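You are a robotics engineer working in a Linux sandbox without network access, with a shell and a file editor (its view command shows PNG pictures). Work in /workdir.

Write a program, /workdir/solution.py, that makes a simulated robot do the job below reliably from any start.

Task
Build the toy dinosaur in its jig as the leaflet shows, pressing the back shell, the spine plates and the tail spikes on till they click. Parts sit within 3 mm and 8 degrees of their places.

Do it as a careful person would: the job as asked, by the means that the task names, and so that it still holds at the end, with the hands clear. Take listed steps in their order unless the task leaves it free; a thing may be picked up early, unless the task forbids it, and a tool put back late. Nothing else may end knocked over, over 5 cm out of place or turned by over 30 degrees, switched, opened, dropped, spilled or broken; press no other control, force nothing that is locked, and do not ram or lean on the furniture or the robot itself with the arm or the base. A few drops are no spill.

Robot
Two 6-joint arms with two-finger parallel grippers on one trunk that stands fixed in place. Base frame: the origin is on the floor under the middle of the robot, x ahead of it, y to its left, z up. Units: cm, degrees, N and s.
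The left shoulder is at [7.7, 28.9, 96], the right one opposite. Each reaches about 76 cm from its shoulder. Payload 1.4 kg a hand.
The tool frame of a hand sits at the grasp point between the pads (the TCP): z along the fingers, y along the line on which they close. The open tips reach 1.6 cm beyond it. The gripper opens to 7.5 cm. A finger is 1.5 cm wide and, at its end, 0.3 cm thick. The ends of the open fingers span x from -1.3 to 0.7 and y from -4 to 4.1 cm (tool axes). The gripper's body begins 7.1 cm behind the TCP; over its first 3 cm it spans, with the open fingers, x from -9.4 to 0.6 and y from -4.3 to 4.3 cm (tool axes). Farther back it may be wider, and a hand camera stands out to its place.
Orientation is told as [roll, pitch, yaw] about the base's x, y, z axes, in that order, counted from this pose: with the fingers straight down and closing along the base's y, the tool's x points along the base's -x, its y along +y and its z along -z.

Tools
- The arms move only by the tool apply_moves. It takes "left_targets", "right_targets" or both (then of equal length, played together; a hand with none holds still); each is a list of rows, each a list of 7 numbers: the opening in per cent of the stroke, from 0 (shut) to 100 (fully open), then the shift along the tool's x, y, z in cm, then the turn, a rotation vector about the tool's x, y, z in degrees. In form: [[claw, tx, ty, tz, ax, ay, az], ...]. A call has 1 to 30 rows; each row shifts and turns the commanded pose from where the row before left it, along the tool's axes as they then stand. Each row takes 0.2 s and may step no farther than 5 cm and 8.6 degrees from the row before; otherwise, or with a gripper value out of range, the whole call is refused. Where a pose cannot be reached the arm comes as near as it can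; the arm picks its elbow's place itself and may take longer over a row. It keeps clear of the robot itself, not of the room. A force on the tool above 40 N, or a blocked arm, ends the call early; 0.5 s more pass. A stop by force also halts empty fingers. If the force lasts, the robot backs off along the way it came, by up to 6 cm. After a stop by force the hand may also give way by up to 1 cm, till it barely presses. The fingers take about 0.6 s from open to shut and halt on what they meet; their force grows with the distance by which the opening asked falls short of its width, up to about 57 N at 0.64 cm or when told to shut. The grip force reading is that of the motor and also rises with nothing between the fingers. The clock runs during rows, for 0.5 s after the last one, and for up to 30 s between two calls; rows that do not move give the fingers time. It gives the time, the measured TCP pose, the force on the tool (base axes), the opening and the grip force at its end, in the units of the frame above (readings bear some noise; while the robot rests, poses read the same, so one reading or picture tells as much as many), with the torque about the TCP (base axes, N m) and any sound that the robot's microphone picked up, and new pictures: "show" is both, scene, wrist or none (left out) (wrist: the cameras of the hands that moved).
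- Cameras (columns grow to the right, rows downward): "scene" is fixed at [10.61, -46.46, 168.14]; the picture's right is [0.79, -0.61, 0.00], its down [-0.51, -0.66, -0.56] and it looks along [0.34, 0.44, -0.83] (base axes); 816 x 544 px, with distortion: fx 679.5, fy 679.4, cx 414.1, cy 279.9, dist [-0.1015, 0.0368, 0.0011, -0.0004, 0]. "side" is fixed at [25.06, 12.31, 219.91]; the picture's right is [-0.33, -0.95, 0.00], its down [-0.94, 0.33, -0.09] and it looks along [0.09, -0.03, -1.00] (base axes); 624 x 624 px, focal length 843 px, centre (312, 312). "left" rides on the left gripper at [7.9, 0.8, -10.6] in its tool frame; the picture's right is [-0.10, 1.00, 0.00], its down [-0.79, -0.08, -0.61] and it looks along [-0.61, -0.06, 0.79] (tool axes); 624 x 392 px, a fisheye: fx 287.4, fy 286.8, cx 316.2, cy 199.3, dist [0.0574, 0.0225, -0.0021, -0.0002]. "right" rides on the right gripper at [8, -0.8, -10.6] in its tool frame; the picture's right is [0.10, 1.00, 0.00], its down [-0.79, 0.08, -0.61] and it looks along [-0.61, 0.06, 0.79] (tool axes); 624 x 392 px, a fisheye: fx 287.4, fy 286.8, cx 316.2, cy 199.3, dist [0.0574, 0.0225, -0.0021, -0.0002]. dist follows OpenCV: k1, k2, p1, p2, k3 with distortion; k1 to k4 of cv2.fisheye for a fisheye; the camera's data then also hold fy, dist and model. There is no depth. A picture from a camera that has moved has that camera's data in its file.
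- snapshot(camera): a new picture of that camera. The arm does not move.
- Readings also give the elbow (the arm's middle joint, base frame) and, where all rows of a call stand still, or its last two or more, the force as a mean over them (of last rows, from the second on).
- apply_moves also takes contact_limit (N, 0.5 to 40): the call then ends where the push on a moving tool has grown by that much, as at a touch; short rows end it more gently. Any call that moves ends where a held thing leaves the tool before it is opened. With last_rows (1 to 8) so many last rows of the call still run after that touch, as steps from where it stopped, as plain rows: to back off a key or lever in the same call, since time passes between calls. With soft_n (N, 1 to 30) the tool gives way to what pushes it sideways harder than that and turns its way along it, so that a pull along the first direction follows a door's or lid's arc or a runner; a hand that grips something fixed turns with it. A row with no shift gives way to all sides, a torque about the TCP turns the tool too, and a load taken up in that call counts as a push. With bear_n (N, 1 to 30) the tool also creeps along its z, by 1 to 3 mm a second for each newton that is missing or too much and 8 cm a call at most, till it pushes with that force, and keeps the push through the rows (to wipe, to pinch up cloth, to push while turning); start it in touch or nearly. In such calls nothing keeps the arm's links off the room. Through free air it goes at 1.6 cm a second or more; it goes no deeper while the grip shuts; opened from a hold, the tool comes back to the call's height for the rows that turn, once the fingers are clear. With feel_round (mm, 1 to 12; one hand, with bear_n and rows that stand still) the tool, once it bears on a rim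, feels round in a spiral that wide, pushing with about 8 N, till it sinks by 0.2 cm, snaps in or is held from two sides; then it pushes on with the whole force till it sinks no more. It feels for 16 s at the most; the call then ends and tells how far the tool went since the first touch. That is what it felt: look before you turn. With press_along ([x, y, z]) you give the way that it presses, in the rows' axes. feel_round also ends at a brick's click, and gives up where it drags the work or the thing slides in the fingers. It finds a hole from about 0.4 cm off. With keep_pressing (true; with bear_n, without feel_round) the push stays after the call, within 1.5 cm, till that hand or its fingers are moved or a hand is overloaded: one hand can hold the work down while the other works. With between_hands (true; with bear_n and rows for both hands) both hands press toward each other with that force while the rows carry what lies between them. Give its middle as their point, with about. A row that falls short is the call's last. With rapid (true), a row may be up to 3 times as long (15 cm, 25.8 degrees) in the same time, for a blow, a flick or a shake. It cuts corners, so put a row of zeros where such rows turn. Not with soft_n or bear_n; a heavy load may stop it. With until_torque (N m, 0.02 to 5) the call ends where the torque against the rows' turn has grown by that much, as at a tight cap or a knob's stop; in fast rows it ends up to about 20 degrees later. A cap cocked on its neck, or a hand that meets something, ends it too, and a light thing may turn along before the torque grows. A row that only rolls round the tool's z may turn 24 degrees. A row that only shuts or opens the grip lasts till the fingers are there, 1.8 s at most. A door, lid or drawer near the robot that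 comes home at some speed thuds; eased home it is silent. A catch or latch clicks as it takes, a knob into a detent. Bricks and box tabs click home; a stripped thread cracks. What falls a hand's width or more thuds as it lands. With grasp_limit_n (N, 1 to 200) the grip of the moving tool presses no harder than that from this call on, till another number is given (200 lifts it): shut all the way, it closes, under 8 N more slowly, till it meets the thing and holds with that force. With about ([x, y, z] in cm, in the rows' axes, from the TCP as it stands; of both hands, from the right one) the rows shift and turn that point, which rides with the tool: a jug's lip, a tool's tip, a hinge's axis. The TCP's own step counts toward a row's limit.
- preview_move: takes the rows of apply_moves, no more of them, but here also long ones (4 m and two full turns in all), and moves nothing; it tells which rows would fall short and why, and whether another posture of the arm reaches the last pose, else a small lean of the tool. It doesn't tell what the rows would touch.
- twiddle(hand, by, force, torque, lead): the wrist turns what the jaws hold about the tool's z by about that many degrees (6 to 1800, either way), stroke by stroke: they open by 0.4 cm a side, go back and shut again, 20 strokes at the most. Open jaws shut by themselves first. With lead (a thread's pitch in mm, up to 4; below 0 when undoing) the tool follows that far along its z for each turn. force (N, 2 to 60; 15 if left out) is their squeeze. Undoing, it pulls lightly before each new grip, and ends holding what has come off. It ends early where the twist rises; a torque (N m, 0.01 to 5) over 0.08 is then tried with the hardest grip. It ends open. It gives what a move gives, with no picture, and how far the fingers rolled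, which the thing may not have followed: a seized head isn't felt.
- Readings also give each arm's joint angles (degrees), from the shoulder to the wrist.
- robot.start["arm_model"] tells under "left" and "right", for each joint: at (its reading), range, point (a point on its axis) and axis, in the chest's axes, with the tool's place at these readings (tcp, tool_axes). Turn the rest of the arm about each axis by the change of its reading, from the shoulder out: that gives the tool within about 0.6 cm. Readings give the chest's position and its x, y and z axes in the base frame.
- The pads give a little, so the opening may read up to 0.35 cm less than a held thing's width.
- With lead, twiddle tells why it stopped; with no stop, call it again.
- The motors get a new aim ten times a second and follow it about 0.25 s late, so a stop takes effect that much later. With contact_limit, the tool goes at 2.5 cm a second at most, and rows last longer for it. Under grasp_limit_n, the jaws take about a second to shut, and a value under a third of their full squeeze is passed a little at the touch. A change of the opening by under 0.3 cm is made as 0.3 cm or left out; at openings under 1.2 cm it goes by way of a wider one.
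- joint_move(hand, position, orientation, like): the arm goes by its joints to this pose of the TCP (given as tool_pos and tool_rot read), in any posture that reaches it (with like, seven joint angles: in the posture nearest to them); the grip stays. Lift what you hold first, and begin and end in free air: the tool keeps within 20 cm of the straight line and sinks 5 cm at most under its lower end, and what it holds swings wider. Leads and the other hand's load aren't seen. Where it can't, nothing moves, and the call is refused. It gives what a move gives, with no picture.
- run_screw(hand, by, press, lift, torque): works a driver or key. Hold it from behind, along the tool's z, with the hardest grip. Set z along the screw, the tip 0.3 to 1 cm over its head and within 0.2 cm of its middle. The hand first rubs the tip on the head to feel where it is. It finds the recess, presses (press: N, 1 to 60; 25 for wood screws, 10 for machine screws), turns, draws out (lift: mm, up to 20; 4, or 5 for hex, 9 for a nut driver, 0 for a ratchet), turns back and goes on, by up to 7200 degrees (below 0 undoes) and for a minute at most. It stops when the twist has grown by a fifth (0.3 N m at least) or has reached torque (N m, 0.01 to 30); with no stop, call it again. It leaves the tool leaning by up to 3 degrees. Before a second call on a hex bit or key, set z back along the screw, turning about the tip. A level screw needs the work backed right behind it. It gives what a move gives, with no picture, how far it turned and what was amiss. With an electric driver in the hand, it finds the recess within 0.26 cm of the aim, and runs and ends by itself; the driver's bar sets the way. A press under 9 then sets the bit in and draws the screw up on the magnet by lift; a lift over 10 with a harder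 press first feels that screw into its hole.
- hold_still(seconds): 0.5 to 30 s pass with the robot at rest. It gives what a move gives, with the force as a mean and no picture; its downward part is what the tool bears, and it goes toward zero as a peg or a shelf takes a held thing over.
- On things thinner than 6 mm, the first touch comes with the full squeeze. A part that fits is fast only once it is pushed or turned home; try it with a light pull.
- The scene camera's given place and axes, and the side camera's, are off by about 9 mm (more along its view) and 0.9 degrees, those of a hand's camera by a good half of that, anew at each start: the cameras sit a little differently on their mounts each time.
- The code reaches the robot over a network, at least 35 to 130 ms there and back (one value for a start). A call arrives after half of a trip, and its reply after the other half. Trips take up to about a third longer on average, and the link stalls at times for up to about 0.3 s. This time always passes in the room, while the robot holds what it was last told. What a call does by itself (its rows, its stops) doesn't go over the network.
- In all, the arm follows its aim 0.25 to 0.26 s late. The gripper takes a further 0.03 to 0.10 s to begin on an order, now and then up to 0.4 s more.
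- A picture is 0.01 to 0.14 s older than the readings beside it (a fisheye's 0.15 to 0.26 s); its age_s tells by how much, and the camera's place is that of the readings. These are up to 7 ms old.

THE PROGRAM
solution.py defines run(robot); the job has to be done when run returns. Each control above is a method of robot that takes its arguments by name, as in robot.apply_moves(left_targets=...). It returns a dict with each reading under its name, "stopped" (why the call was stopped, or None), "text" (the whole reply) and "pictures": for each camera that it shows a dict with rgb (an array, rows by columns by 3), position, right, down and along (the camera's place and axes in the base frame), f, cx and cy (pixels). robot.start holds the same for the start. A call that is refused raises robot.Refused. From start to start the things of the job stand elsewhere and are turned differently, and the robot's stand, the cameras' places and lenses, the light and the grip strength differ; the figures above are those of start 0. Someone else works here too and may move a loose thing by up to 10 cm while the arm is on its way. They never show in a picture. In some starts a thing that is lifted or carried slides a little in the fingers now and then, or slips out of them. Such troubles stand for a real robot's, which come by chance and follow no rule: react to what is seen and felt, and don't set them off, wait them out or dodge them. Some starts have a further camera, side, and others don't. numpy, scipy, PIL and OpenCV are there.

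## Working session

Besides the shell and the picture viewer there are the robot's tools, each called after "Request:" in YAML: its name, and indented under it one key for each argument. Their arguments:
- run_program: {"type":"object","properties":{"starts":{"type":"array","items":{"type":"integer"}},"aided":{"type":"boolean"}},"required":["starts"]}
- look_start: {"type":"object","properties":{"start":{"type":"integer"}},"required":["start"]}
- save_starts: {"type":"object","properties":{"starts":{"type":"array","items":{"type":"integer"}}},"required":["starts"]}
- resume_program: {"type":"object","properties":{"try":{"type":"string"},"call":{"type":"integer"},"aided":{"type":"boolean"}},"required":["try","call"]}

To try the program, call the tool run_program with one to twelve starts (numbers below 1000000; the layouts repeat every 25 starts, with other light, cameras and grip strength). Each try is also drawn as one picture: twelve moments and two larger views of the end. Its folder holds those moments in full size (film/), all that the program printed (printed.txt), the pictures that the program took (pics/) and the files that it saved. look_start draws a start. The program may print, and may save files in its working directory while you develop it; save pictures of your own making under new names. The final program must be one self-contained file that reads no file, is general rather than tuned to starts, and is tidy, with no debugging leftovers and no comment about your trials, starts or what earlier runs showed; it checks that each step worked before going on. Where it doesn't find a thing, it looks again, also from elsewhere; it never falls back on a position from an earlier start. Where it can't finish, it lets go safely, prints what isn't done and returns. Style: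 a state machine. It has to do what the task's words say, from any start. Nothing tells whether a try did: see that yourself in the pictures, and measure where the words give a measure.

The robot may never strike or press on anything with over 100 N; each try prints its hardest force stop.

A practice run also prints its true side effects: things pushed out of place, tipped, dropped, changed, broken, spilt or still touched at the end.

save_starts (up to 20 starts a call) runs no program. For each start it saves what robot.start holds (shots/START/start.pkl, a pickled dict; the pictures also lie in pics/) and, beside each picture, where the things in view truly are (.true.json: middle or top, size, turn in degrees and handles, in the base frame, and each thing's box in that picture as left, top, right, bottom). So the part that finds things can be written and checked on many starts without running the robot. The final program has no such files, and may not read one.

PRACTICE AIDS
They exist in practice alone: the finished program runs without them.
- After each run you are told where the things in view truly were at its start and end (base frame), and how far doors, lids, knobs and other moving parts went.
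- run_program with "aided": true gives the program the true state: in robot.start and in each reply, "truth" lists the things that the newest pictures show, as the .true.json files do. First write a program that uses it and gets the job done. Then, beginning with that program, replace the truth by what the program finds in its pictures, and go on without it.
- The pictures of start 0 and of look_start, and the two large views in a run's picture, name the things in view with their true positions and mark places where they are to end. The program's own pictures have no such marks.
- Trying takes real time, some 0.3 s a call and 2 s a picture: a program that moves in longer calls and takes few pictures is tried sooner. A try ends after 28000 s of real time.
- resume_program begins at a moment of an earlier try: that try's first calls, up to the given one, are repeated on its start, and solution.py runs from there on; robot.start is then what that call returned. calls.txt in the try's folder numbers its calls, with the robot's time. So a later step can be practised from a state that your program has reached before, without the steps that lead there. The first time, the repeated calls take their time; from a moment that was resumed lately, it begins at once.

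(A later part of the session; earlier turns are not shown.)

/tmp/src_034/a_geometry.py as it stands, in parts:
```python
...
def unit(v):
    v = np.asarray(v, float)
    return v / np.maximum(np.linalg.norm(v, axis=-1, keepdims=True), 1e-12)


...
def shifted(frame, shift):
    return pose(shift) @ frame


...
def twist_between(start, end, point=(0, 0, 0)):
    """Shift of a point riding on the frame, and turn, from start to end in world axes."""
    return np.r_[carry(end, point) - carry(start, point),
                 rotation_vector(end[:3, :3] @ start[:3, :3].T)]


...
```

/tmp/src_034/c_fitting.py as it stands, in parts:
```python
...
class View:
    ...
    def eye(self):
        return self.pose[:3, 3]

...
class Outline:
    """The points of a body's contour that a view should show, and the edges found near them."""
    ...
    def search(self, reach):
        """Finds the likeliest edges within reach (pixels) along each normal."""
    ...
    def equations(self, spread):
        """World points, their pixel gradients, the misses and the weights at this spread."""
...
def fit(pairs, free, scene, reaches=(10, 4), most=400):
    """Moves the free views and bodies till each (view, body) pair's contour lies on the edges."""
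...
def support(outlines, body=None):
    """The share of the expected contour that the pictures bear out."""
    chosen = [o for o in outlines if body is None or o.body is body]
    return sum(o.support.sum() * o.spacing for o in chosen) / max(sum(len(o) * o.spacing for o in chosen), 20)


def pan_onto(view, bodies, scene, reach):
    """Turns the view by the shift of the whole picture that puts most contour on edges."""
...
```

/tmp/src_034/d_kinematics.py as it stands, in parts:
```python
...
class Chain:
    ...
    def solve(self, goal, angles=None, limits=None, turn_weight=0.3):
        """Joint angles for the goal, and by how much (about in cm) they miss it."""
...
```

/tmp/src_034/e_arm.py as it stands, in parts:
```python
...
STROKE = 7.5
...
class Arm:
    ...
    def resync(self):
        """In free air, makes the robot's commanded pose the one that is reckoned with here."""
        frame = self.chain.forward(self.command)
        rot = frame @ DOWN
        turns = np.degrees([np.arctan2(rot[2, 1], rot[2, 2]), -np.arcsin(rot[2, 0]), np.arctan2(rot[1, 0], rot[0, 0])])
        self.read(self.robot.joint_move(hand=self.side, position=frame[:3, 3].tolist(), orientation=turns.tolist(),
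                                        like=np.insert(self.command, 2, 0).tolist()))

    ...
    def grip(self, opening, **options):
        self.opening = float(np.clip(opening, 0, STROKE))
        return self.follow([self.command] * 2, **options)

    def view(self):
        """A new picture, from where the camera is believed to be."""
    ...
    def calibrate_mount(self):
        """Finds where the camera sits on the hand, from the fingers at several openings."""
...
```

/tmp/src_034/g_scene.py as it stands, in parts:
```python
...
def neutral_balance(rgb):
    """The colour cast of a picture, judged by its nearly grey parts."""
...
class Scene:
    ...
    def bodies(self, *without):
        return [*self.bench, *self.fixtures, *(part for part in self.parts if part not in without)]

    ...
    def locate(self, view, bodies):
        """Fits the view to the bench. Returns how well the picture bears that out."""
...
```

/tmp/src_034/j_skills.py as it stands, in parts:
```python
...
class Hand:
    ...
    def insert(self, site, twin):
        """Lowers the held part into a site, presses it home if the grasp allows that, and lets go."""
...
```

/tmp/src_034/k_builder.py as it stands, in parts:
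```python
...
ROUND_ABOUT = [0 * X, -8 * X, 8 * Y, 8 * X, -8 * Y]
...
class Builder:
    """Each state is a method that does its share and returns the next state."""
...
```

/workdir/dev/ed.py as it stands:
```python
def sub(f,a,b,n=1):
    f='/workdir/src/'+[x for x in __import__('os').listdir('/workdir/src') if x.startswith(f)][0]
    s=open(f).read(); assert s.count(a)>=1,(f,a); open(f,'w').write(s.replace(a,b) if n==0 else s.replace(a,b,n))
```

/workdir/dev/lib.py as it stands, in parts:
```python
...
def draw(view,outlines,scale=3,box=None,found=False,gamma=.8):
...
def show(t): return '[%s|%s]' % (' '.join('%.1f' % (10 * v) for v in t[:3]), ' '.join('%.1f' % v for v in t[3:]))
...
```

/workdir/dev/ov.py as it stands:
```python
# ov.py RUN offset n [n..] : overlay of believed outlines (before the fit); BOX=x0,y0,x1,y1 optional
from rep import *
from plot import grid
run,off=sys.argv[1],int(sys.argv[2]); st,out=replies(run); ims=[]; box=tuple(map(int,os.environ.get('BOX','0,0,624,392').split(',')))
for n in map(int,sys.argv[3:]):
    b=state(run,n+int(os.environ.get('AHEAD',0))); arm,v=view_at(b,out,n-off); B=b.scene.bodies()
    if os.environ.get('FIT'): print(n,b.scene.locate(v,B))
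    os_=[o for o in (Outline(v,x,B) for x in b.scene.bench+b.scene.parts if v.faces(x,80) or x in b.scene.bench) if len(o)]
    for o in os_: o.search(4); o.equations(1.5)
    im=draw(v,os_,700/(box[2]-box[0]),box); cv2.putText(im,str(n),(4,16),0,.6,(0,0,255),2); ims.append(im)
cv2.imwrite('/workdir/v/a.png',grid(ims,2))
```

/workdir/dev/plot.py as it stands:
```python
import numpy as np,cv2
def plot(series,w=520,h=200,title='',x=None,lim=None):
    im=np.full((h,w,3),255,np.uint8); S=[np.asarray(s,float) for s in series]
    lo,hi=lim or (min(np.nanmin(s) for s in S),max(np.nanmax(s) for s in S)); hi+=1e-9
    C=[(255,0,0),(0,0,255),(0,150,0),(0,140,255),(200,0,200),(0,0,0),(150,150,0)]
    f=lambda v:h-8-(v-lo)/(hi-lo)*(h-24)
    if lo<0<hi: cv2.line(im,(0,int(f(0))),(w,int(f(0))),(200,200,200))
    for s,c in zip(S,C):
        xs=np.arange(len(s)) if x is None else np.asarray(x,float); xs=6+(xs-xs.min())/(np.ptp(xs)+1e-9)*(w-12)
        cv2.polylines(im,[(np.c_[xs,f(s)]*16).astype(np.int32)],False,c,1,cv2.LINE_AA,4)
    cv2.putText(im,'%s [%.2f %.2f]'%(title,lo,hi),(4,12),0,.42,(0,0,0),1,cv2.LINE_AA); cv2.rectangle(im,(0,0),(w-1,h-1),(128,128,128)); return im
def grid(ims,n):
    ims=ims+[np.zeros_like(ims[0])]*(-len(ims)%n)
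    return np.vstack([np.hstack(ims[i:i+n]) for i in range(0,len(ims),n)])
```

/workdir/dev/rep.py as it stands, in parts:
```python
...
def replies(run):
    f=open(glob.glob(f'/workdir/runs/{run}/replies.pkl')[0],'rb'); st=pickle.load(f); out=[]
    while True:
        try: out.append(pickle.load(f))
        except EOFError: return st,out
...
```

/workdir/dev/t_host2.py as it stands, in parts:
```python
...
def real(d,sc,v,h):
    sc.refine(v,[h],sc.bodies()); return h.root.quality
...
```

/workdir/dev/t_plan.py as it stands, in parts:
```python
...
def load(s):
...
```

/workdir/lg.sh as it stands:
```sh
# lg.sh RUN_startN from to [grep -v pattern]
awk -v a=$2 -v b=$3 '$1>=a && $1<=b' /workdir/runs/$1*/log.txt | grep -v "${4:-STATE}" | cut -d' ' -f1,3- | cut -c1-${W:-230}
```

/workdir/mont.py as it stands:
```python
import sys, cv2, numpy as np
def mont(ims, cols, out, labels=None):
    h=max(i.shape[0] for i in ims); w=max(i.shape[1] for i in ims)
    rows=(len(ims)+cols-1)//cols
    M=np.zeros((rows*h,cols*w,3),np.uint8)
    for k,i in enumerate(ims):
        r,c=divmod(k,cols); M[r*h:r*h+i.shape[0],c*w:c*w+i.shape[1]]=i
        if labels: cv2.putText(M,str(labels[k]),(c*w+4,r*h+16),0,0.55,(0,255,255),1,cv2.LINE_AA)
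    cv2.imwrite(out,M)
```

```bash
cd /workdir && W=170 bash lg.sh 034_start40 0 115 "STATE\|lower\|^[0-9]* [0-9]*s   " | head -70; cd dev && python3 ov.py 034_start40 0 18 67 90 107 >/dev/null
```

```text
11  look#11 0.41 [0.0 0.0 0.0|0.0 0.0 0.0]
12  look#12 0.41 [0.0 0.0 0.0|0.0 0.0 0.0]
23  look#23 0.67 [-38.3 4.0 1.3|-2.7 -4.8 -3.3]
24  look#24 0.67 [-0.0 0.1 0.0|-0.0 0.0 -0.0]
28  look#28 0.31 [0.0 0.0 0.0|0.0 0.0 0.0]
31  look#31 0.37 [0.0 0.0 0.0|0.0 0.0 0.0]
34  look#34 0.54 [4.6 7.0 -1.6|2.9 9.0 -3.0]
37  look#37 0.61 [-9.2 14.7 2.1|1.0 2.2 0.9]
41  look#41 0.75 [-27.9 -8.6 -0.3|-5.3 -3.2 -1.7]
45  look#45 0.71 [-9.1 2.1 1.1|-0.0 0.5 0.2]
48  look#48 0.72 [-0.0 -0.8 0.5|-0.1 0.1 -0.3]
51  look#51 0.64 [1.3 -0.0 -0.3|-0.1 -0.2 0.1]
51 missing ['belly', 'back', 'leg', 'tail', 'spike']
55  look#55 0.69 [-10.1 -9.9 4.4|-5.2 -2.4 0.3]
55 found [] missing ['belly', 'back', 'leg', 'tail', 'spike']
58  look#58 0.49 [-7.8 -0.3 6.9|0.6 -1.5 -0.8]
58 found [('leg', array([-9.7, 13.1,  2.8]), np.float64(0.92)), ('tail', array([-16.2, -11.8,   1.3]), np.float64(0.91)), ('belly', array([ 1.2, 29.9,  1.3]), np.float64(
61  look#61 0.66 [-5.6 11.7 -0.5|0.7 0.7 0.7]
61 found [('leg', array([-0.2, 41.7,  2. ]), np.float64(0.71))] missing ['leg']
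64  look#64 0.70 [-5.3 -4.8 0.0|-4.8 -1.7 -0.5]
64 found [('leg', array([-18.1,  35.1,   2. ]), np.float64(0.9))] missing []
64 PLAN belly shell left cost 0.0 from [ 1.2 29.9  1.3] to belly shell [0. 0. 0.]  [[0.0, -1.0, 0.0], [0.0, 0.0, -1.0], [0.1, 0.0, 0.38]]
67  look#67 0.47 [11.5 8.5 2.6|1.7 -2.1 -0.9] | belly 0.09 [0.0 0.0 0.0|0.0 0.0 0.0]
67 MISHAP the belly is not where it should be
73 PLAN belly shell left cost 0.0 from [-0.1 29.9  1.4] to belly shell [0. 0. 0.]  [[0.0, -1.0, 0.0], [0.0, 0.0, -1.0], [0.1, 0.0, 0.38]]
76  look#76 0.71 [10.2 -0.8 -5.8|1.9 -0.1 -0.3] | belly 0.63 [4.7 0.2 -0.8|2.6 0.0 0.2]
82  look#82 0.49 [4.2 -0.4 0.3|0.1 -0.9 -0.2] | belly 0.06 [0.0 0.0 0.0|0.0 0.0 0.0]
82 MISHAP the belly is not where it should be
87 PLAN belly shell left cost 1.3 from [-0.2 30.   1.9] to belly shell [0. 0. 0.]  [[0.0, -1.0, 0.0], [0.0, 0.0, -1.0], [0.1, 0.0, 0.38]]
90  look#90 0.69 [-1.6 -0.0 -4.0|0.3 0.4 0.0] | belly 0.74 [-0.8 -1.1 4.8|1.2 12.6 -0.1]
90 GONE leg [-16.07  21.24   2.85]
90 MISHAP something has been moved
98  look#98 0.76 [12.2 -3.8 -6.8|-1.9 -2.3 0.6]
98 found [] missing ['leg']
101  look#101 0.49 [7.5 1.7 -7.8|0.6 -1.2 0.4]
101 found [] missing ['leg']
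104  look#104 0.71 [-3.9 -3.1 -1.7|-1.2 0.1 0.2]
104 found [('leg', array([-16.1,  21.3,   3.6]), np.float64(0.5))] missing []
104 PLAN belly shell left cost 0.0 from [-0.3 29.9  2.4] to belly shell [0. 0. 0.]  [[0.0, -1.0, 0.0], [0.0, 0.0, -1.0], [0.1, 0.0, 0.38]]
107  look#107 0.51 [10.0 -2.2 1.9|1.8 0.3 -0.3] | belly 0.09 [0.0 0.0 0.0|0.0 0.0 0.0]
107 MISHAP the belly is not where it should be
113 PLAN belly shell left cost 0.0 from [ 1.1 29.9  1.3] to belly shell [0. 0. 0.]  [[0.0, -1.0, 0.0], [0.0, 0.0, -1.0], [0.1, 0.0, 0.38]]Traceback (most recent call last):
  File "/workdir/dev/ov.py", line 6, in <module>
    b=state(run,n+int(os.environ.get('AHEAD',0))); arm,v=view_at(b,out,n-off); B=b.scene.bodies()
  File "/workdir/dev/rep.py", line 31, in state
    b=L(io.BytesIO(best[3])).load()
                   ~~~~^^^
TypeError: 'NoneType' object is not subscriptable
```

View /workdir/v/a.png

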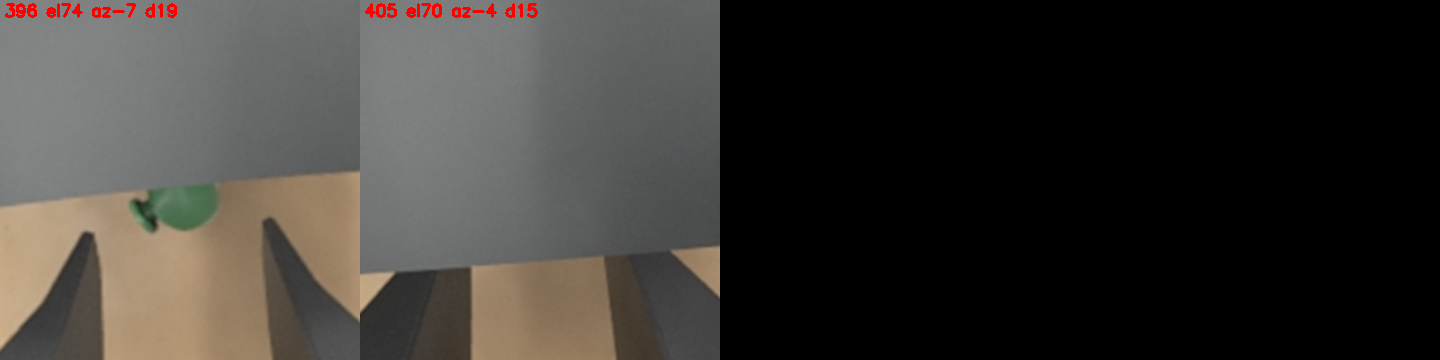

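```bash
cd /workdir && cat src/c_fitting.py; cat dev/ov.py; cd dev; python3 rep.py 034_start40 11 28 31 34
```

```text
# ---------------------------------------------------------------- pictures and fitting

LENS_CIRCLE = 345
EDGE_SWELL = np.array([0.3, 0.5])
MODEL_ERROR = 0.02


class View:
    """One picture of a hand camera, with the camera's pose in the world."""

    def __init__(self, picture, frame, balance=(0.0, 0.0)):
        rgb = picture["rgb"].astype(np.float32)
        balanced = (rgb + 10) * np.exp(-np.insert(balance, 1, 0.0)).astype(np.float32) - 10
        self.image = balanced + np.maximum(rgb - balanced, 0) * np.clip((rgb - 225) / 30, 0, 1)
        self.focal = np.array([picture["f"], picture.get("fy", picture["f"])])
        self.middle = np.array([picture["cx"], picture["cy"]])
        self.bend = np.r_[picture["dist"][3::-1], 1.0]
        self.size = np.array(self.image.shape[1::-1])
        self.pose = frame
        self.pivot = np.array([0.0, 0.0, 13.0])
        self.prior = None
        self.riders = []

    @property
    def eye(self):
        return self.pose[:3, 3]

    @property
    def blockers(self):
        """The bodies that ride with the camera, placed in the world."""
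        return [Body(rider.shape, self.pose @ rider.pose) for rider in self.riders]

    def project(self, points):
        local = (points - self.eye) @ self.pose[:3, :3]
        across = np.maximum(np.hypot(local[..., 0], local[..., 1]), 1e-9)
        angle = np.minimum(np.arctan2(across, local[..., 2]), 1.5)
        scale = angle * np.polyval(self.bend, angle ** 2) / across
        return local[..., :2] * scale[..., None] * self.focal + self.middle

    def rays(self, pixels):
        flat = (np.asarray(pixels, float) - self.middle) / self.focal
        radius = np.maximum(np.linalg.norm(flat, axis=-1, keepdims=True), 1e-9)
        angle = radius
        for _ in range(8):
            angle = radius / np.polyval(self.bend, angle ** 2)
        return np.concatenate([flat / radius * np.sin(angle), np.cos(angle)], -1) @ self.pose[:3, :3].T

    def on_level(self, pixels, height):
        rays = self.rays(pixels)
        return self.eye + rays * ((height - self.eye[2]) / np.minimum(rays[..., 2:], -1e-3))

    def contains(self, pixels, margin=4):
        inside = ((pixels > margin) & (pixels < self.size - 1 - margin)).all(-1)
        return inside & (np.linalg.norm(pixels - self.size / 2, axis=-1) < LENS_CIRCLE - margin)

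    def faces(self, body, within=55):
        return length(body.centre - self.eye) < within and self.contains(self.project(body.centre), -15)

    def sample(self, pixels):
        pixels = pixels.astype(np.float32)
        return cv2.remap(self.image, pixels[..., 0], pixels[..., 1], cv2.INTER_LINEAR,
                         borderMode=cv2.BORDER_REPLICATE)

    def covered_by(self, bodies):
        """The pixels that the bodies' silhouettes cover."""
        canvas = np.zeros(self.image.shape[:2], np.uint8)
        for body in bodies:
            fill_silhouette(canvas, body.shape, self.project(carry(body.pose, body.shape.corners)))
        return canvas

    def open_pixels(self):
        """The pixels that neither the hand nor the lens's rim hides."""
        pixels = np.mgrid[:self.size[0], :self.size[1]].T
        return self.contains(pixels, 1) & (cv2.dilate(self.covered_by(self.blockers), np.ones((7, 7))) == 0)

    def paints(self):
        """The likeliest paint of each pixel, or -1."""
        smooth = cv2.GaussianBlur(self.image, (0, 0), 0.6)
        cells = chroma_cells(chroma(smooth))
        return np.where(glare(smooth) > 0.5, GLARE, LIKELIEST_PAINT[cells[..., 0], cells[..., 1]])


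def fill_silhouette(canvas, shape, pixels):
    for piece in np.split((np.clip(pixels, -3000, 3000) * 8).astype(np.int32), shape.breaks):
        cv2.fillConvexPoly(canvas, cv2.convexHull(piece), 1, shift=3)
    return canvas


def first_hit(bodies, eye, rays):
    """Distance, paint and index of the body that each ray meets first."""
    depth, paint, which = np.full(len(rays), np.inf), np.full(len(rays), -1), np.full(len(rays), -1)
    for index, body in enumerate(bodies):
        to_centre = body.centre - eye
        ahead, spare = rays @ to_centre, to_centre @ to_centre - body.shape.radius ** 2
        near = np.nonzero((spare < 0) | (ahead > 0) & (ahead ** 2 > spare))[0]
        if len(near):
            met, colour = body.shape.first_hit(carry(inverse(body.pose), eye), rays[near] @ body.pose[:3, :3])
            first = met < depth[near]
            near = near[first]
            depth[near], paint[near], which[near] = met[first], colour[first], index
    return depth, paint, which


def share_in_sight(body, eye, others):
    """How much of a body the others leave to be seen from a point."""
    skin = body.shape.skin[::len(body.shape.skin) // 30 + 1]
    rays = unit(0.9 * carry(body.pose, skin) + 0.1 * body.centre - eye)
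    return np.mean(first_hit([body, *others], eye, rays)[2] == 0)


class Outline:
    """The points of a body's contour that a view should show, and the edges found near them."""

    def __init__(self, view, body, scene, most=400):
        self.view, self.body, shape = view, body, body.shape
        eye = carry(inverse(body.pose), view.eye)
        start, end = shape.vertices[shape.edges[:, 0]], shape.vertices[shape.edges[:, 1]]
        facing = ((eye - start)[:, None] * shape.sides).sum(2) > 0
        edge = np.nonzero(np.where(shape.is_rim, facing[:, 0], facing[:, 0] != facing[:, 1]))[0]
        start, end = start[edge], end[edge]
        spans = np.cumsum(np.linalg.norm(unit(start - eye) - unit(end - eye), axis=1)) * view.focal[0]
        self.spacing = max(1.5, spans[-1] / (3 * most))
        marks = np.arange(self.spacing / 2, spans[-1], self.spacing)
        slot = np.searchsorted(spans, marks)
        share = 1 - (spans[slot] - marks) / np.diff(spans, prepend=0)[slot]
        edge, along = edge[slot], (end - start)[slot]
        points = start[slot] + along * share[:, None]
        rim = shape.is_rim[edge]
        outward = unit(np.cross(along, points - eye))
        hint = np.where(rim[:, None], shape.sides[edge, 1], shape.sides[edge].sum(1))
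        outward *= np.sign((outward * hint).sum(1))[:, None]
        outward = outward @ body.pose[:3, :3].T

        world = carry(body.pose, points)
        keep = np.nonzero(view.contains(view.project(world)))[0]
        keep = keep[self._visible(world[keep], outward[keep], rim[keep], shape.edge_paints[edge[keep]], scene)]
        if len(keep) > most:
            self.spacing *= len(keep) / most
            keep = keep[np.linspace(0, len(keep) - 1, most).astype(int)]
        self.points, self.edge, self.share, self.rim = points[keep], edge[keep], share[keep], rim[keep]
        self.paint = shape.edge_paints[self.edge]
        self.pixels = view.project(world[keep])
        tangent = unit(view.project(world[keep] + 0.01 * unit(along[keep]) @ body.pose[:3, :3].T) - self.pixels)
        normals = tangent[:, ::-1] * [1, -1]
        push = view.project(world[keep] + 0.01 * outward[keep]) - self.pixels
        self.normals = normals * np.sign((normals * push).sum(1))[:, None]
        self.swell = np.zeros(2)  # pixels by which the silhouette and the rims seem to lie outward
        self.support = np.zeros(len(keep))

    def __len__(self):
        return len(self.points)

    def _visible(self, world, outward, rim, paint, scene):
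        eye = self.view.eye
        distance = np.linalg.norm(world - eye, axis=1)
        pixel = distance / self.view.focal[0]
        step = outward * (np.where(rim, 0.8, 1.6) * pixel)[:, None]
        bodies = [self.body] + [b for b in scene if b is not self.body] + self.view.blockers
        hits = first_hit(bodies, eye, unit(np.vstack([world - step, world + step]) - eye))
        (near, far), (own_paint, other_paint), (owner, other) = (h.reshape(2, -1) for h in hits)
        slack = 0.12 + 6 * pixel
        clear = (owner == 0) & (own_paint == paint) & (far > distance - slack)
        return clear & np.where(rim, (near > distance - slack) & (other == 0) & (other_paint == paint),
                                (other_paint != paint) & (near > distance - 3 * slack))

    def search(self, reach):
        """Finds the likeliest edges within reach (pixels) along each normal."""
        step = 0.5 if reach <= 8 else 1.0
        gap = int(round(2 / step))
        offsets = np.arange(-reach - 3, reach + 3.01, step)
        line = self.pixels[:, None] + offsets[:, None] * self.normals[:, None]
        side = (self.normals[:, ::-1] * [1, -1])[:, None]
        profile = sum(self.view.sample(line + k * side) for k in (-1, 0, 1)) / 3
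        slope = ndimage.gaussian_filter1d(profile, 0.8 / step, axis=1, order=1) / step
        inner, outer = np.roll(profile, gap, 1), np.roll(profile, -gap, 1)
        grey = slope.mean(2)
        strength = np.sqrt(0.5 * grey ** 2 + 2 * ((slope - grey[..., None]) ** 2).sum(2))
        contrast = strength / ((inner + outer).mean(2) / 2 + 25)
        within, beyond = paint_match(inner, self.paint[:, None], 0.6), paint_match(outer, self.paint[:, None])
        score = contrast ** 2 / (contrast ** 2 + 0.03 ** 2) * np.where(
            self.rim[:, None], within * (grey < 0), within * (1 - 0.8 * beyond))
        before, after = np.roll(strength, 1, 1), np.roll(strength, -1, 1)
        score *= (strength > before) & (strength >= after) & (np.abs(offsets) <= reach)
        score *= self.view.contains(line, 1)
        best = np.argsort(-score, axis=1)[:, :3]
        refined = offsets + step * np.clip((after - before) / np.maximum(
            4 * strength - 2 * (before + after), 1e-6), -0.5, 0.5)
        self.found = np.take_along_axis(refined, best, 1)
        self.scores = np.take_along_axis(score, best, 1)

    def equations(self, spread):
        """World points, their pixel gradients, the misses and the weights at this spread."""
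        view, world = self.view, carry(self.body.pose, self.points)
        pixels = view.project(world + 1e-3 * np.vstack([np.zeros(3), np.eye(3)])[:, None])
        across = ((pixels - self.pixels) * self.normals).sum(2)
        gradient = (across[1:] - across[0]).T * 1e3
        misses = self.found - (across[0] + self.swell[self.rim * 1])[:, None]
        spread = np.hypot(spread, MODEL_ERROR * np.linalg.norm(gradient, axis=1))
        odds = self.scores * np.exp(-0.5 * (misses / spread[:, None]) ** 2)
        self.support = odds.max(1)
        total = odds.sum(1) + 1e-12
        weight = total / (total + 0.15) * min(self.spacing, 8) / 8 / (0.45 * spread) ** 2
        return world, gradient, (odds * misses).sum(1) / total, weight


def adjust(outlines, free, spread):
    """One Gauss-Newton step on the free views and bodies. Returns their joint weight matrix."""
    size = 6 * len(free)
    normal, rhs = np.eye(size + 2 * len(outlines)) * 1e-6, np.zeros(size + 2 * len(outlines))
    slots = {id(item): 6 * k for k, item in enumerate(free)}
    for k, outline in enumerate(outlines):
        world, gradient, miss, weight = outline.equations(spread)
        swells = [size + 2 * k, size + 2 * k + 1]
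        columns, blocks = list(swells), [np.c_[~outline.rim, outline.rim]]
        for item, sign in ((outline.body.root, 1), (outline.view, -1)):
            if id(item) in slots:
                lever = np.radians(np.cross(world - carry(item.pose, item.pivot), gradient))
                columns += range(slots[id(item)], slots[id(item)] + 6)
                blocks += [sign * gradient, sign * lever]
        jacobian = np.hstack(blocks)
        normal[np.ix_(columns, columns)] += jacobian.T @ (jacobian * weight[:, None])
        rhs[columns] += jacobian.T @ (miss * weight)
        normal[swells, swells] += EDGE_SWELL ** -2
        rhs[swells] -= outline.swell * EDGE_SWELL ** -2
    for k, item in enumerate(free):
        expected, weights = item.prior
        normal[6 * k:6 * k + 6, 6 * k:6 * k + 6] += weights
        rhs[6 * k:6 * k + 6] += weights @ twist_between(item.pose, expected, item.pivot)
    step = np.linalg.solve(normal, rhs)
    for k, item in enumerate(free):
        item.pose = twisted(item.pose, step[6 * k:6 * k + 6], carry(item.pose, item.pivot))
    for outline, change in zip(outlines, step[size:].reshape(-1, 2)):
        outline.swell += change
    return normal


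def fit(pairs, free, scene, reaches=(10, 4), most=400):
    """Moves the free views and bodies till each (view, body) pair's contour lies on the edges."""
    for reach in reaches:
        outlines = [o for o in (Outline(view, body, scene, most) for view, body in pairs) if len(o)]
        for outline in outlines:
            outline.search(reach)
        for spread in np.geomspace(0.6 * reach, max(0.8, 0.12 * reach), 6):
            normal = adjust(outlines, free, spread)
    covariance = np.linalg.inv(normal)
    for k, item in enumerate(free):
        item.covariance = covariance[6 * k:6 * k + 6, 6 * k:6 * k + 6]
    return outlines


def support(outlines, body=None):
    """The share of the expected contour that the pictures bear out."""
    chosen = [o for o in outlines if body is None or o.body is body]
    return sum(o.support.sum() * o.spacing for o in chosen) / max(sum(len(o) * o.spacing for o in chosen), 20)


def pan_onto(view, bodies, scene, reach):
    """Turns the view by the shift of the whole picture that puts most contour on edges."""
    outlines = [o for o in (Outline(view, body, scene, 150) for body in bodies) if len(o)]
    if not outlines:
        return
    for outline in outlines:
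        outline.search(reach)
    normals, found, pixels = (np.vstack([getattr(o, key) for o in outlines]) for key in ("normals", "found", "pixels"))
    scores = np.vstack([o.scores * o.spacing for o in outlines])
    shifts = np.array(list(itertools.product(np.arange(-reach, reach + 1, 2.0), repeat=2)))
    votes = (scores * np.exp(-0.5 * ((found - (shifts @ normals.T)[..., None]) / 4) ** 2)).max(2).sum(1)
    middle = pixels.mean(0)
    turn = np.degrees(np.cross(view.rays(middle + shifts[votes.argmax()]), view.rays(middle)))
    view.pose = twisted(view.pose, np.r_[0, 0, 0, turn], view.eye)
# ov.py RUN offset n [n..] : overlay of believed outlines (before the fit); BOX=x0,y0,x1,y1 optional
from rep import *
from plot import grid
run,off=sys.argv[1],int(sys.argv[2]); st,out=replies(run); ims=[]; box=tuple(map(int,os.environ.get('BOX','0,0,624,392').split(',')))
for n in map(int,sys.argv[3:]):
    b=state(run,n+int(os.environ.get('AHEAD',0))); arm,v=view_at(b,out,n-off); B=b.scene.bodies()
    if os.environ.get('FIT'): print(n,b.scene.locate(v,B))
    os_=[o for o in (Outline(v,x,B) for x in b.scene.bench+b.scene.parts if v.faces(x,80) or x in b.scene.bench) if len(o)]
    for o in os_: o.search(4); o.equations(1.5)
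    im=draw(v,os_,700/(box[2]-box[0]),box); cv2.putText(im,str(n),(4,16),0,.6,(0,0,255),2); ims.append(im)
cv2.imwrite('/workdir/v/a.png',grid(ims,2))
```

View /workdir/v/a.png

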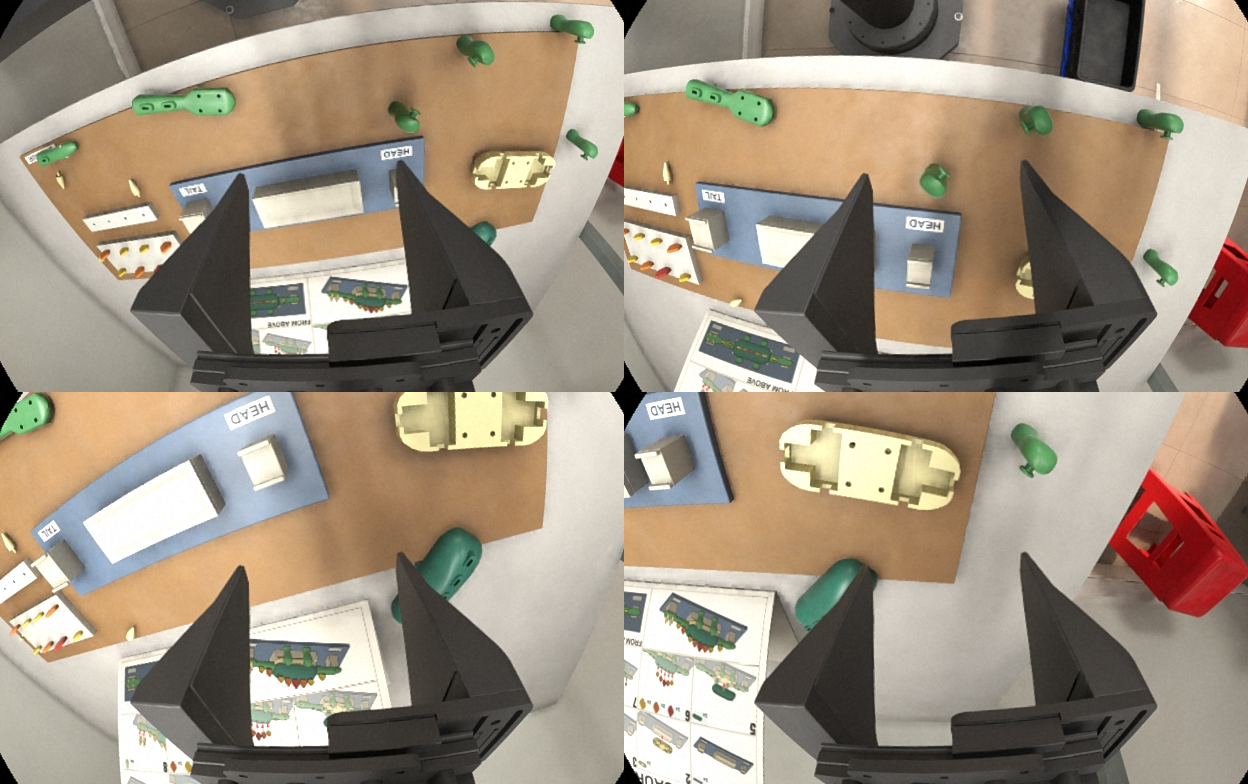

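```bash
cd /workdir/dev && cat lib.py | head -40; cat > t_first.py <<'E'
from rep import *
from plot import grid
class Fake:
    Refused=RuntimeError
    def __init__(s,run,most=24):
        f=open(f'/workdir/runs/{run}/replies.pkl','rb'); s.start=pickle.load(f); s.out=[pickle.load(f) for _ in range(most)]; s.n=0
        for p in s.start['pictures'].values():
            if p['rgb'].ndim<3: p['rgb']=cv2.imdecode(p['rgb'],1)
    def next(s,**k):
        r=dict(s.out[s.n][2]); s.n+=1
        r['pictures']={c:dict(p,rgb=cv2.imdecode(p['rgb'],1)) for c,p in r['pictures'].items()}
        return r
    apply_moves=joint_move=next
if __name__=='__main__':
  ims=[]
  for run in sys.argv[1:]:
    R=Fake(run); b=Builder(R)
    print(run,'jig',-b.arms[0].calibration.base[:3,3], 'true',[np.round(np.array(t['centre'])+[-10.5,30.75,0],1)[:2] for t in R.start['truth'] if 'large' in t['name']])
    for arm in b.arms:
        arm.balance = neutral_balance(R.start["pictures"][arm.side]["rgb"]); arm.resync(); m=arm.mount; arm.calibrate_mount(); arm.grip(STROKE)
        for k in range(2):
            v=arm.view(); p0=v.pose; B=b.scene.bodies()
            def pic():
                os_=[o for o in (Outline(v,x,B) for x in b.scene.bench) if len(o)]
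                for o in os_: o.search(4); o.equations(1.5)
                ims.append(draw(v,os_,1,(0,0,624,392)))
            if k==0: pic()
            q=b.scene.locate(v,B)
            if k==0: pic(); print(arm.side,'mount',show(twist_between(m,arm.mount)),'q %.2f'%q,show(twist_between(p0,v.pose,v.pivot)))
  cv2.imwrite('/workdir/v/a.png',grid(ims[:4],2))
E
python3 t_first.py 034_start40
```

```text
import sys,glob,pickle,os,json,time
sys.path.insert(0,'/workdir')
os.environ.setdefault('OMP_NUM_THREADS','1'); os.environ.setdefault('OPENBLAS_NUM_THREADS','1')
for _f in sorted(glob.glob('/workdir/src/*.py')): exec(compile(open(_f).read(),_f,'exec'))
from mont import mont
np.set_printoptions(precision=3,suppress=True,linewidth=170)
def campose(p):
    u,_,v=np.linalg.svd(np.array([p['right'],p['down'],p['along']]).T); return pose(p['position'],u@v)
def greyworld(rgb):
    c=chroma(rgb[::3,::3].astype(float)).reshape(-1,2); b=rgb[::3,::3].mean(2).ravel()
    c=c[(b>90)&(b<235)]; m=np.zeros(2)
    for r in (.2,.12,.07,.05):
        k=np.linalg.norm(c-m,axis=1)<r
        if k.sum()>50: m=np.median(c[k],0)
    return m
def draw(view,outlines,scale=3,box=None,found=False,gamma=.8):
    if box is None:
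        P=np.vstack([view.project(carry(o.body.pose,o.points)) for o in outlines]); box=np.r_[P.min(0)-8,P.max(0)+8]
    x0,y0,x1,y1=np.clip(box,0,[624,392,624,392]).astype(int)
    im=(255*np.clip(view.image[y0:y1,x0:x1,::-1]/255,0,1)**gamma).astype(np.uint8)
    if scale>20: scale=scale/max(im.shape[:2])
    im=cv2.resize(im,None,fx=scale,fy=scale,interpolation=cv2.INTER_CUBIC)
    for o in outlines:
        for p,s in zip(view.project(carry(o.body.pose,o.points)),o.support):
            q=((p-[x0,y0]+.5)*scale-.5)*16
            cv2.circle(im,(int(q[0]),int(q[1])),14,(255,255,0) if s>.3 else (0,0,255),-1,cv2.LINE_AA,4)
    return im
def note(*w): pass
def pictures(): return 0
def show(t): return '[%s|%s]' % (' '.join('%.1f' % (10 * v) for v in t[:3]), ' '.join('%.1f' % v for v in t[3:]))
def checkpoint(*a): pass
def belief(*a): pass
034_start40 jig [42.5 11.  72.8] true [array([46. ,  9.8])]
left mount [-2.8 1.5 6.1|0.8 -0.8 0.5] q 0.41 [-34.2 -36.6 0.3|1.5 -0.2 -5.2]
right mount [-7.7 1.6 4.3|-0.2 -0.4 0.1] q 0.67 [-38.3 4.0 1.3|-2.7 -4.8 -3.3]
```

View /workdir/v/a.png

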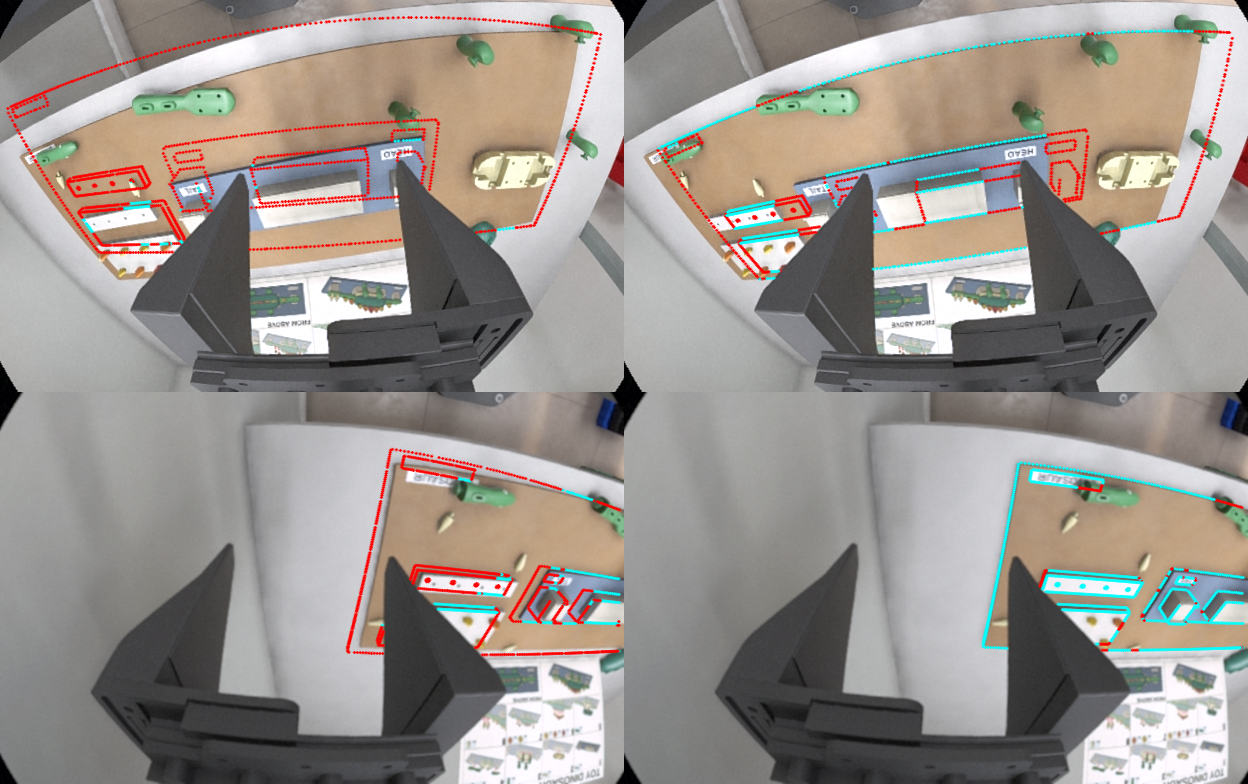

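```bash
cd /workdir/dev && cat > t_first2.py <<'E'
from t_first import *
import scipy.linalg
def weakest(outlines):
    g=np.vstack([unit(o.equations(0.8)[1][:,:2])*np.sqrt(o.spacing) for o in outlines]); s=np.concatenate([o.support for o in outlines])
    return scipy.linalg.eigvalsh(g.T@(g*s[:,None]),g.T@g+10*np.eye(2))[0]
for run in sorted(glob.glob('/workdir/runs/03[24]_start*')):
    run=run.split('/')[-1]
    R=Fake(run); b=Builder(R)
    o=[run[-2:],(-b.arms[0].calibration.base[:2,3]-[np.array(t['centre'])[:2]+[-10.5,30.75] for t in R.start['truth'] if 'large' in t['name']][0]).round(1)]
    for arm in b.arms:
        arm.balance = neutral_balance(R.start["pictures"][arm.side]["rgb"]); arm.resync(); m=arm.mount; arm.calibrate_mount(); arm.grip(STROKE)
        v=arm.view(); arm.view(); p0=v.pose; B=b.scene.bodies(); pairs=[(v,x) for x in b.scene.bench]; o.append('|')
        for sh in (0*X,3*Y,-3*Y,3*X,-3*X):
            v.pose=shifted(p0,sh); pan_onto(v,b.scene.bench,B,50 if not sh.any() else 20); os_=fit(pairs,[v],B,(20,10,5,4)); q=support(os_)
            o.append('%.0f/%.0f'%(100*q,100*weakest(os_)))
    print(*o,flush=True)
E
timeout 500 python3 t_first2.py
```

```text
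25 [-1.   0.2] | 83/82 83/82 83/82 83/82 83/82 | 80/79 80/79 80/79 80/79 80/79
26 [-0.5 -0.2] | 76/76 76/75 76/75 76/75 76/75 | 69/65 69/66 68/64 69/66 69/66
27 [-2.5  1.8] | 77/76 78/75 78/75 78/75 78/75 | 74/72 74/72 57/32 16/11 74/72
28 [-0.5 -1.8] | 71/70 71/70 71/70 71/70 71/70 | 72/75 34/3 71/74 16/12 71/74
29 [ 1.  -1.8] | 80/79 79/79 80/79 80/79 80/79 | 71/66 71/67 72/68 71/67 16/14
30 [ 1.  -2.8] | 74/74 74/73 74/73 74/73 74/73 | 75/74 26/4 75/74 29/4 75/73
31 [ 1.5 -1.2] | 76/75 75/75 76/75 76/75 75/74 | 66/62 66/62 66/62 66/62 66/63
32 [-0.5  0.8] | 72/63 72/63 72/63 72/63 72/64 | 69/64 69/64 69/64 70/65 69/64
33 [ 1.5 -0.8] | 82/81 82/81 82/81 82/81 82/81 | 74/73 74/73 74/73 74/73 74/73
46 [-1.5 -1.2] | 71/70 71/70 71/70 71/70 71/70 | 75/75 23/8 75/76 75/75 75/75
35 [ 2.  -2.8] | 72/71 72/72 72/71 72/71 72/72 | 69/68 32/4 69/68 33/2 69/68
36 [0.5 0.8] | 78/75 78/75 78/75 78/75 78/75 | 78/77 78/77 78/77 16/14 78/77
37 [-2.  -0.2] | 80/79 80/79 80/79 80/79 80/79 | 75/70 74/70 74/69 74/70 74/69
38 [ 0.5 -0.2] | 76/73 76/74 76/73 76/74 76/74 | 74/73 47/3 74/73 73/72 74/73
39 [ 0.  -1.2] | 79/77 79/77 79/77 78/77 79/77 | 73/73 41/2 74/73 73/73 73/73
40 [-3.5  1.2] | 41/2 74/72 75/72 8/4 74/72 | 67/63 22/4 67/63 67/63 67/63
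41 [ 0.5 -1.2] | 77/76 77/76 77/76 77/76 77/76 | 79/78 49/4 79/78 78/77 79/78
42 [-1.5  0.2] | 81/77 81/77 81/77 81/77 81/77 | 71/64 70/64 23/5 16/9 71/64
43 [0.  0.2] | 77/75 77/75 77/75 77/75 77/75 | 75/73 33/3 75/74 75/73 75/73
44 [0.  0.8] | 79/78 79/78 79/78 79/78 79/78 | 78/78 78/78 79/78 78/78 79/78
45 [0.5 0.2] | 75/73 75/73 75/73 75/73 75/73 | 81/79 81/79 40/3 82/80 81/79
47 [-1.5  1.2] | 81/80 82/80 81/79 81/79 81/79 | 76/73 76/72 76/73 76/73 76/73
```

```bash
cd /workdir && cat dev/ed.py; python3 - <<'E'
import sys; sys.path.insert(0,'/workdir/dev')
from ed import sub
sub('c','''def pan_onto(''','''def least_support(outlines):
    """The support of the edges that fix the level direction in which a fit is borne out least."""
    normals = np.vstack([np.zeros((0, 2)), *(unit(o.equations(0.8)[1][:, :2]) * np.sqrt(o.spacing) for o in outlines)])
    borne = normals.T * np.concatenate([[], *(o.support for o in outlines)]) @ normals
    return np.linalg.eigvals(np.linalg.solve(normals.T @ normals + 10 * np.eye(2), borne)).real.min()


def pan_onto(''')
sub('g','''        view.pose = start
        pan_onto(view, self.bench, bodies, 50)
        return support(fit(pairs, [view], bodies, (20, 10, 5, 4)))
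''','''        lost = spread[:3].max() > 1.2
        for shift in ROUND_ABOUT if lost else ROUND_ABOUT[:1]:
            view.pose = shifted(start, 3 * shift)
            pan_onto(view, self.bench, bodies, 20 if shift.any() else 50)
            quality = (least_support if lost else support)(fit(pairs, [view], bodies, (20, 10, 5, 4)))
            if quality > 0.45:
                break
        return quality
''')
sub('g','''def neutral_balance(''','''ROUND_ABOUT = np.array([0 * X, -X, Y, X, -Y])


def neutral_balance(''')
sub('k','''ROUND_ABOUT = [0 * X, -8 * X, 8 * Y, 8 * X, -8 * Y]
''','')
sub('k','spot + offset for spot','spot + 8 * offset for spot')
E
cd dev; python3 t_first.py 034_start40; cd ..; python3 dev/ev.py 034_start42 1000 9999
```

```text
def sub(f,a,b,n=1):
    f='/workdir/src/'+[x for x in __import__('os').listdir('/workdir/src') if x.startswith(f)][0]
    s=open(f).read(); assert s.count(a)>=1,(f,a); open(f,'w').write(s.replace(a,b) if n==0 else s.replace(a,b,n))
034_start40 jig [42.5 11.  72.8] true [array([46. ,  9.8])]
left mount [-2.8 1.5 6.1|0.8 -0.8 0.5] q 0.72 [-33.8 16.6 2.4|1.5 0.1 -5.2]
right mount [-7.7 1.6 4.3|-0.2 -0.4 0.1] q 0.63 [-38.3 4.0 1.3|-2.7 -4.8 -3.3]
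== 034_start42 e1 p13S | 1039 large@back r11->medium@back e0 | 1089 large@back l2 f7 f1 p17S | 1195 medium@back r6 e0 p17S | 1259 small@back r5 f1 p17S | 1319 small@head r15->medium@tail X(0.76 1.5mm 8d) <1348 small has slid in fingers> <1353 REPLAN cost 52.3 to None [-10.2 4.2 0.> X(0.32 0.2mm 1d) | 1380 small@head r15->medium@tail X(0.79 1.5mm 6d) e1 | 1428 small@head l4 X(0.66 1.2mm 1d) e2 p13S | 1498 medium@tail r10->rack e0 | 1547 medium@tail r2 e1 p13S | 1605 small@tail l32->[-9.9 8. 0.2]rough | 1642 small@tail l32->[-12.5 -16.3 0.2]rough | 1682 small@tail r23->rack <1696 fingers don't get round small> | 1701 small@tail r24->rack <1719 fingers missed small> | 1731 small@tail r23->rack <1745 fingers don't get round small> | 1751 small@tail r23->rack <1768 fingers don't get round small>
```

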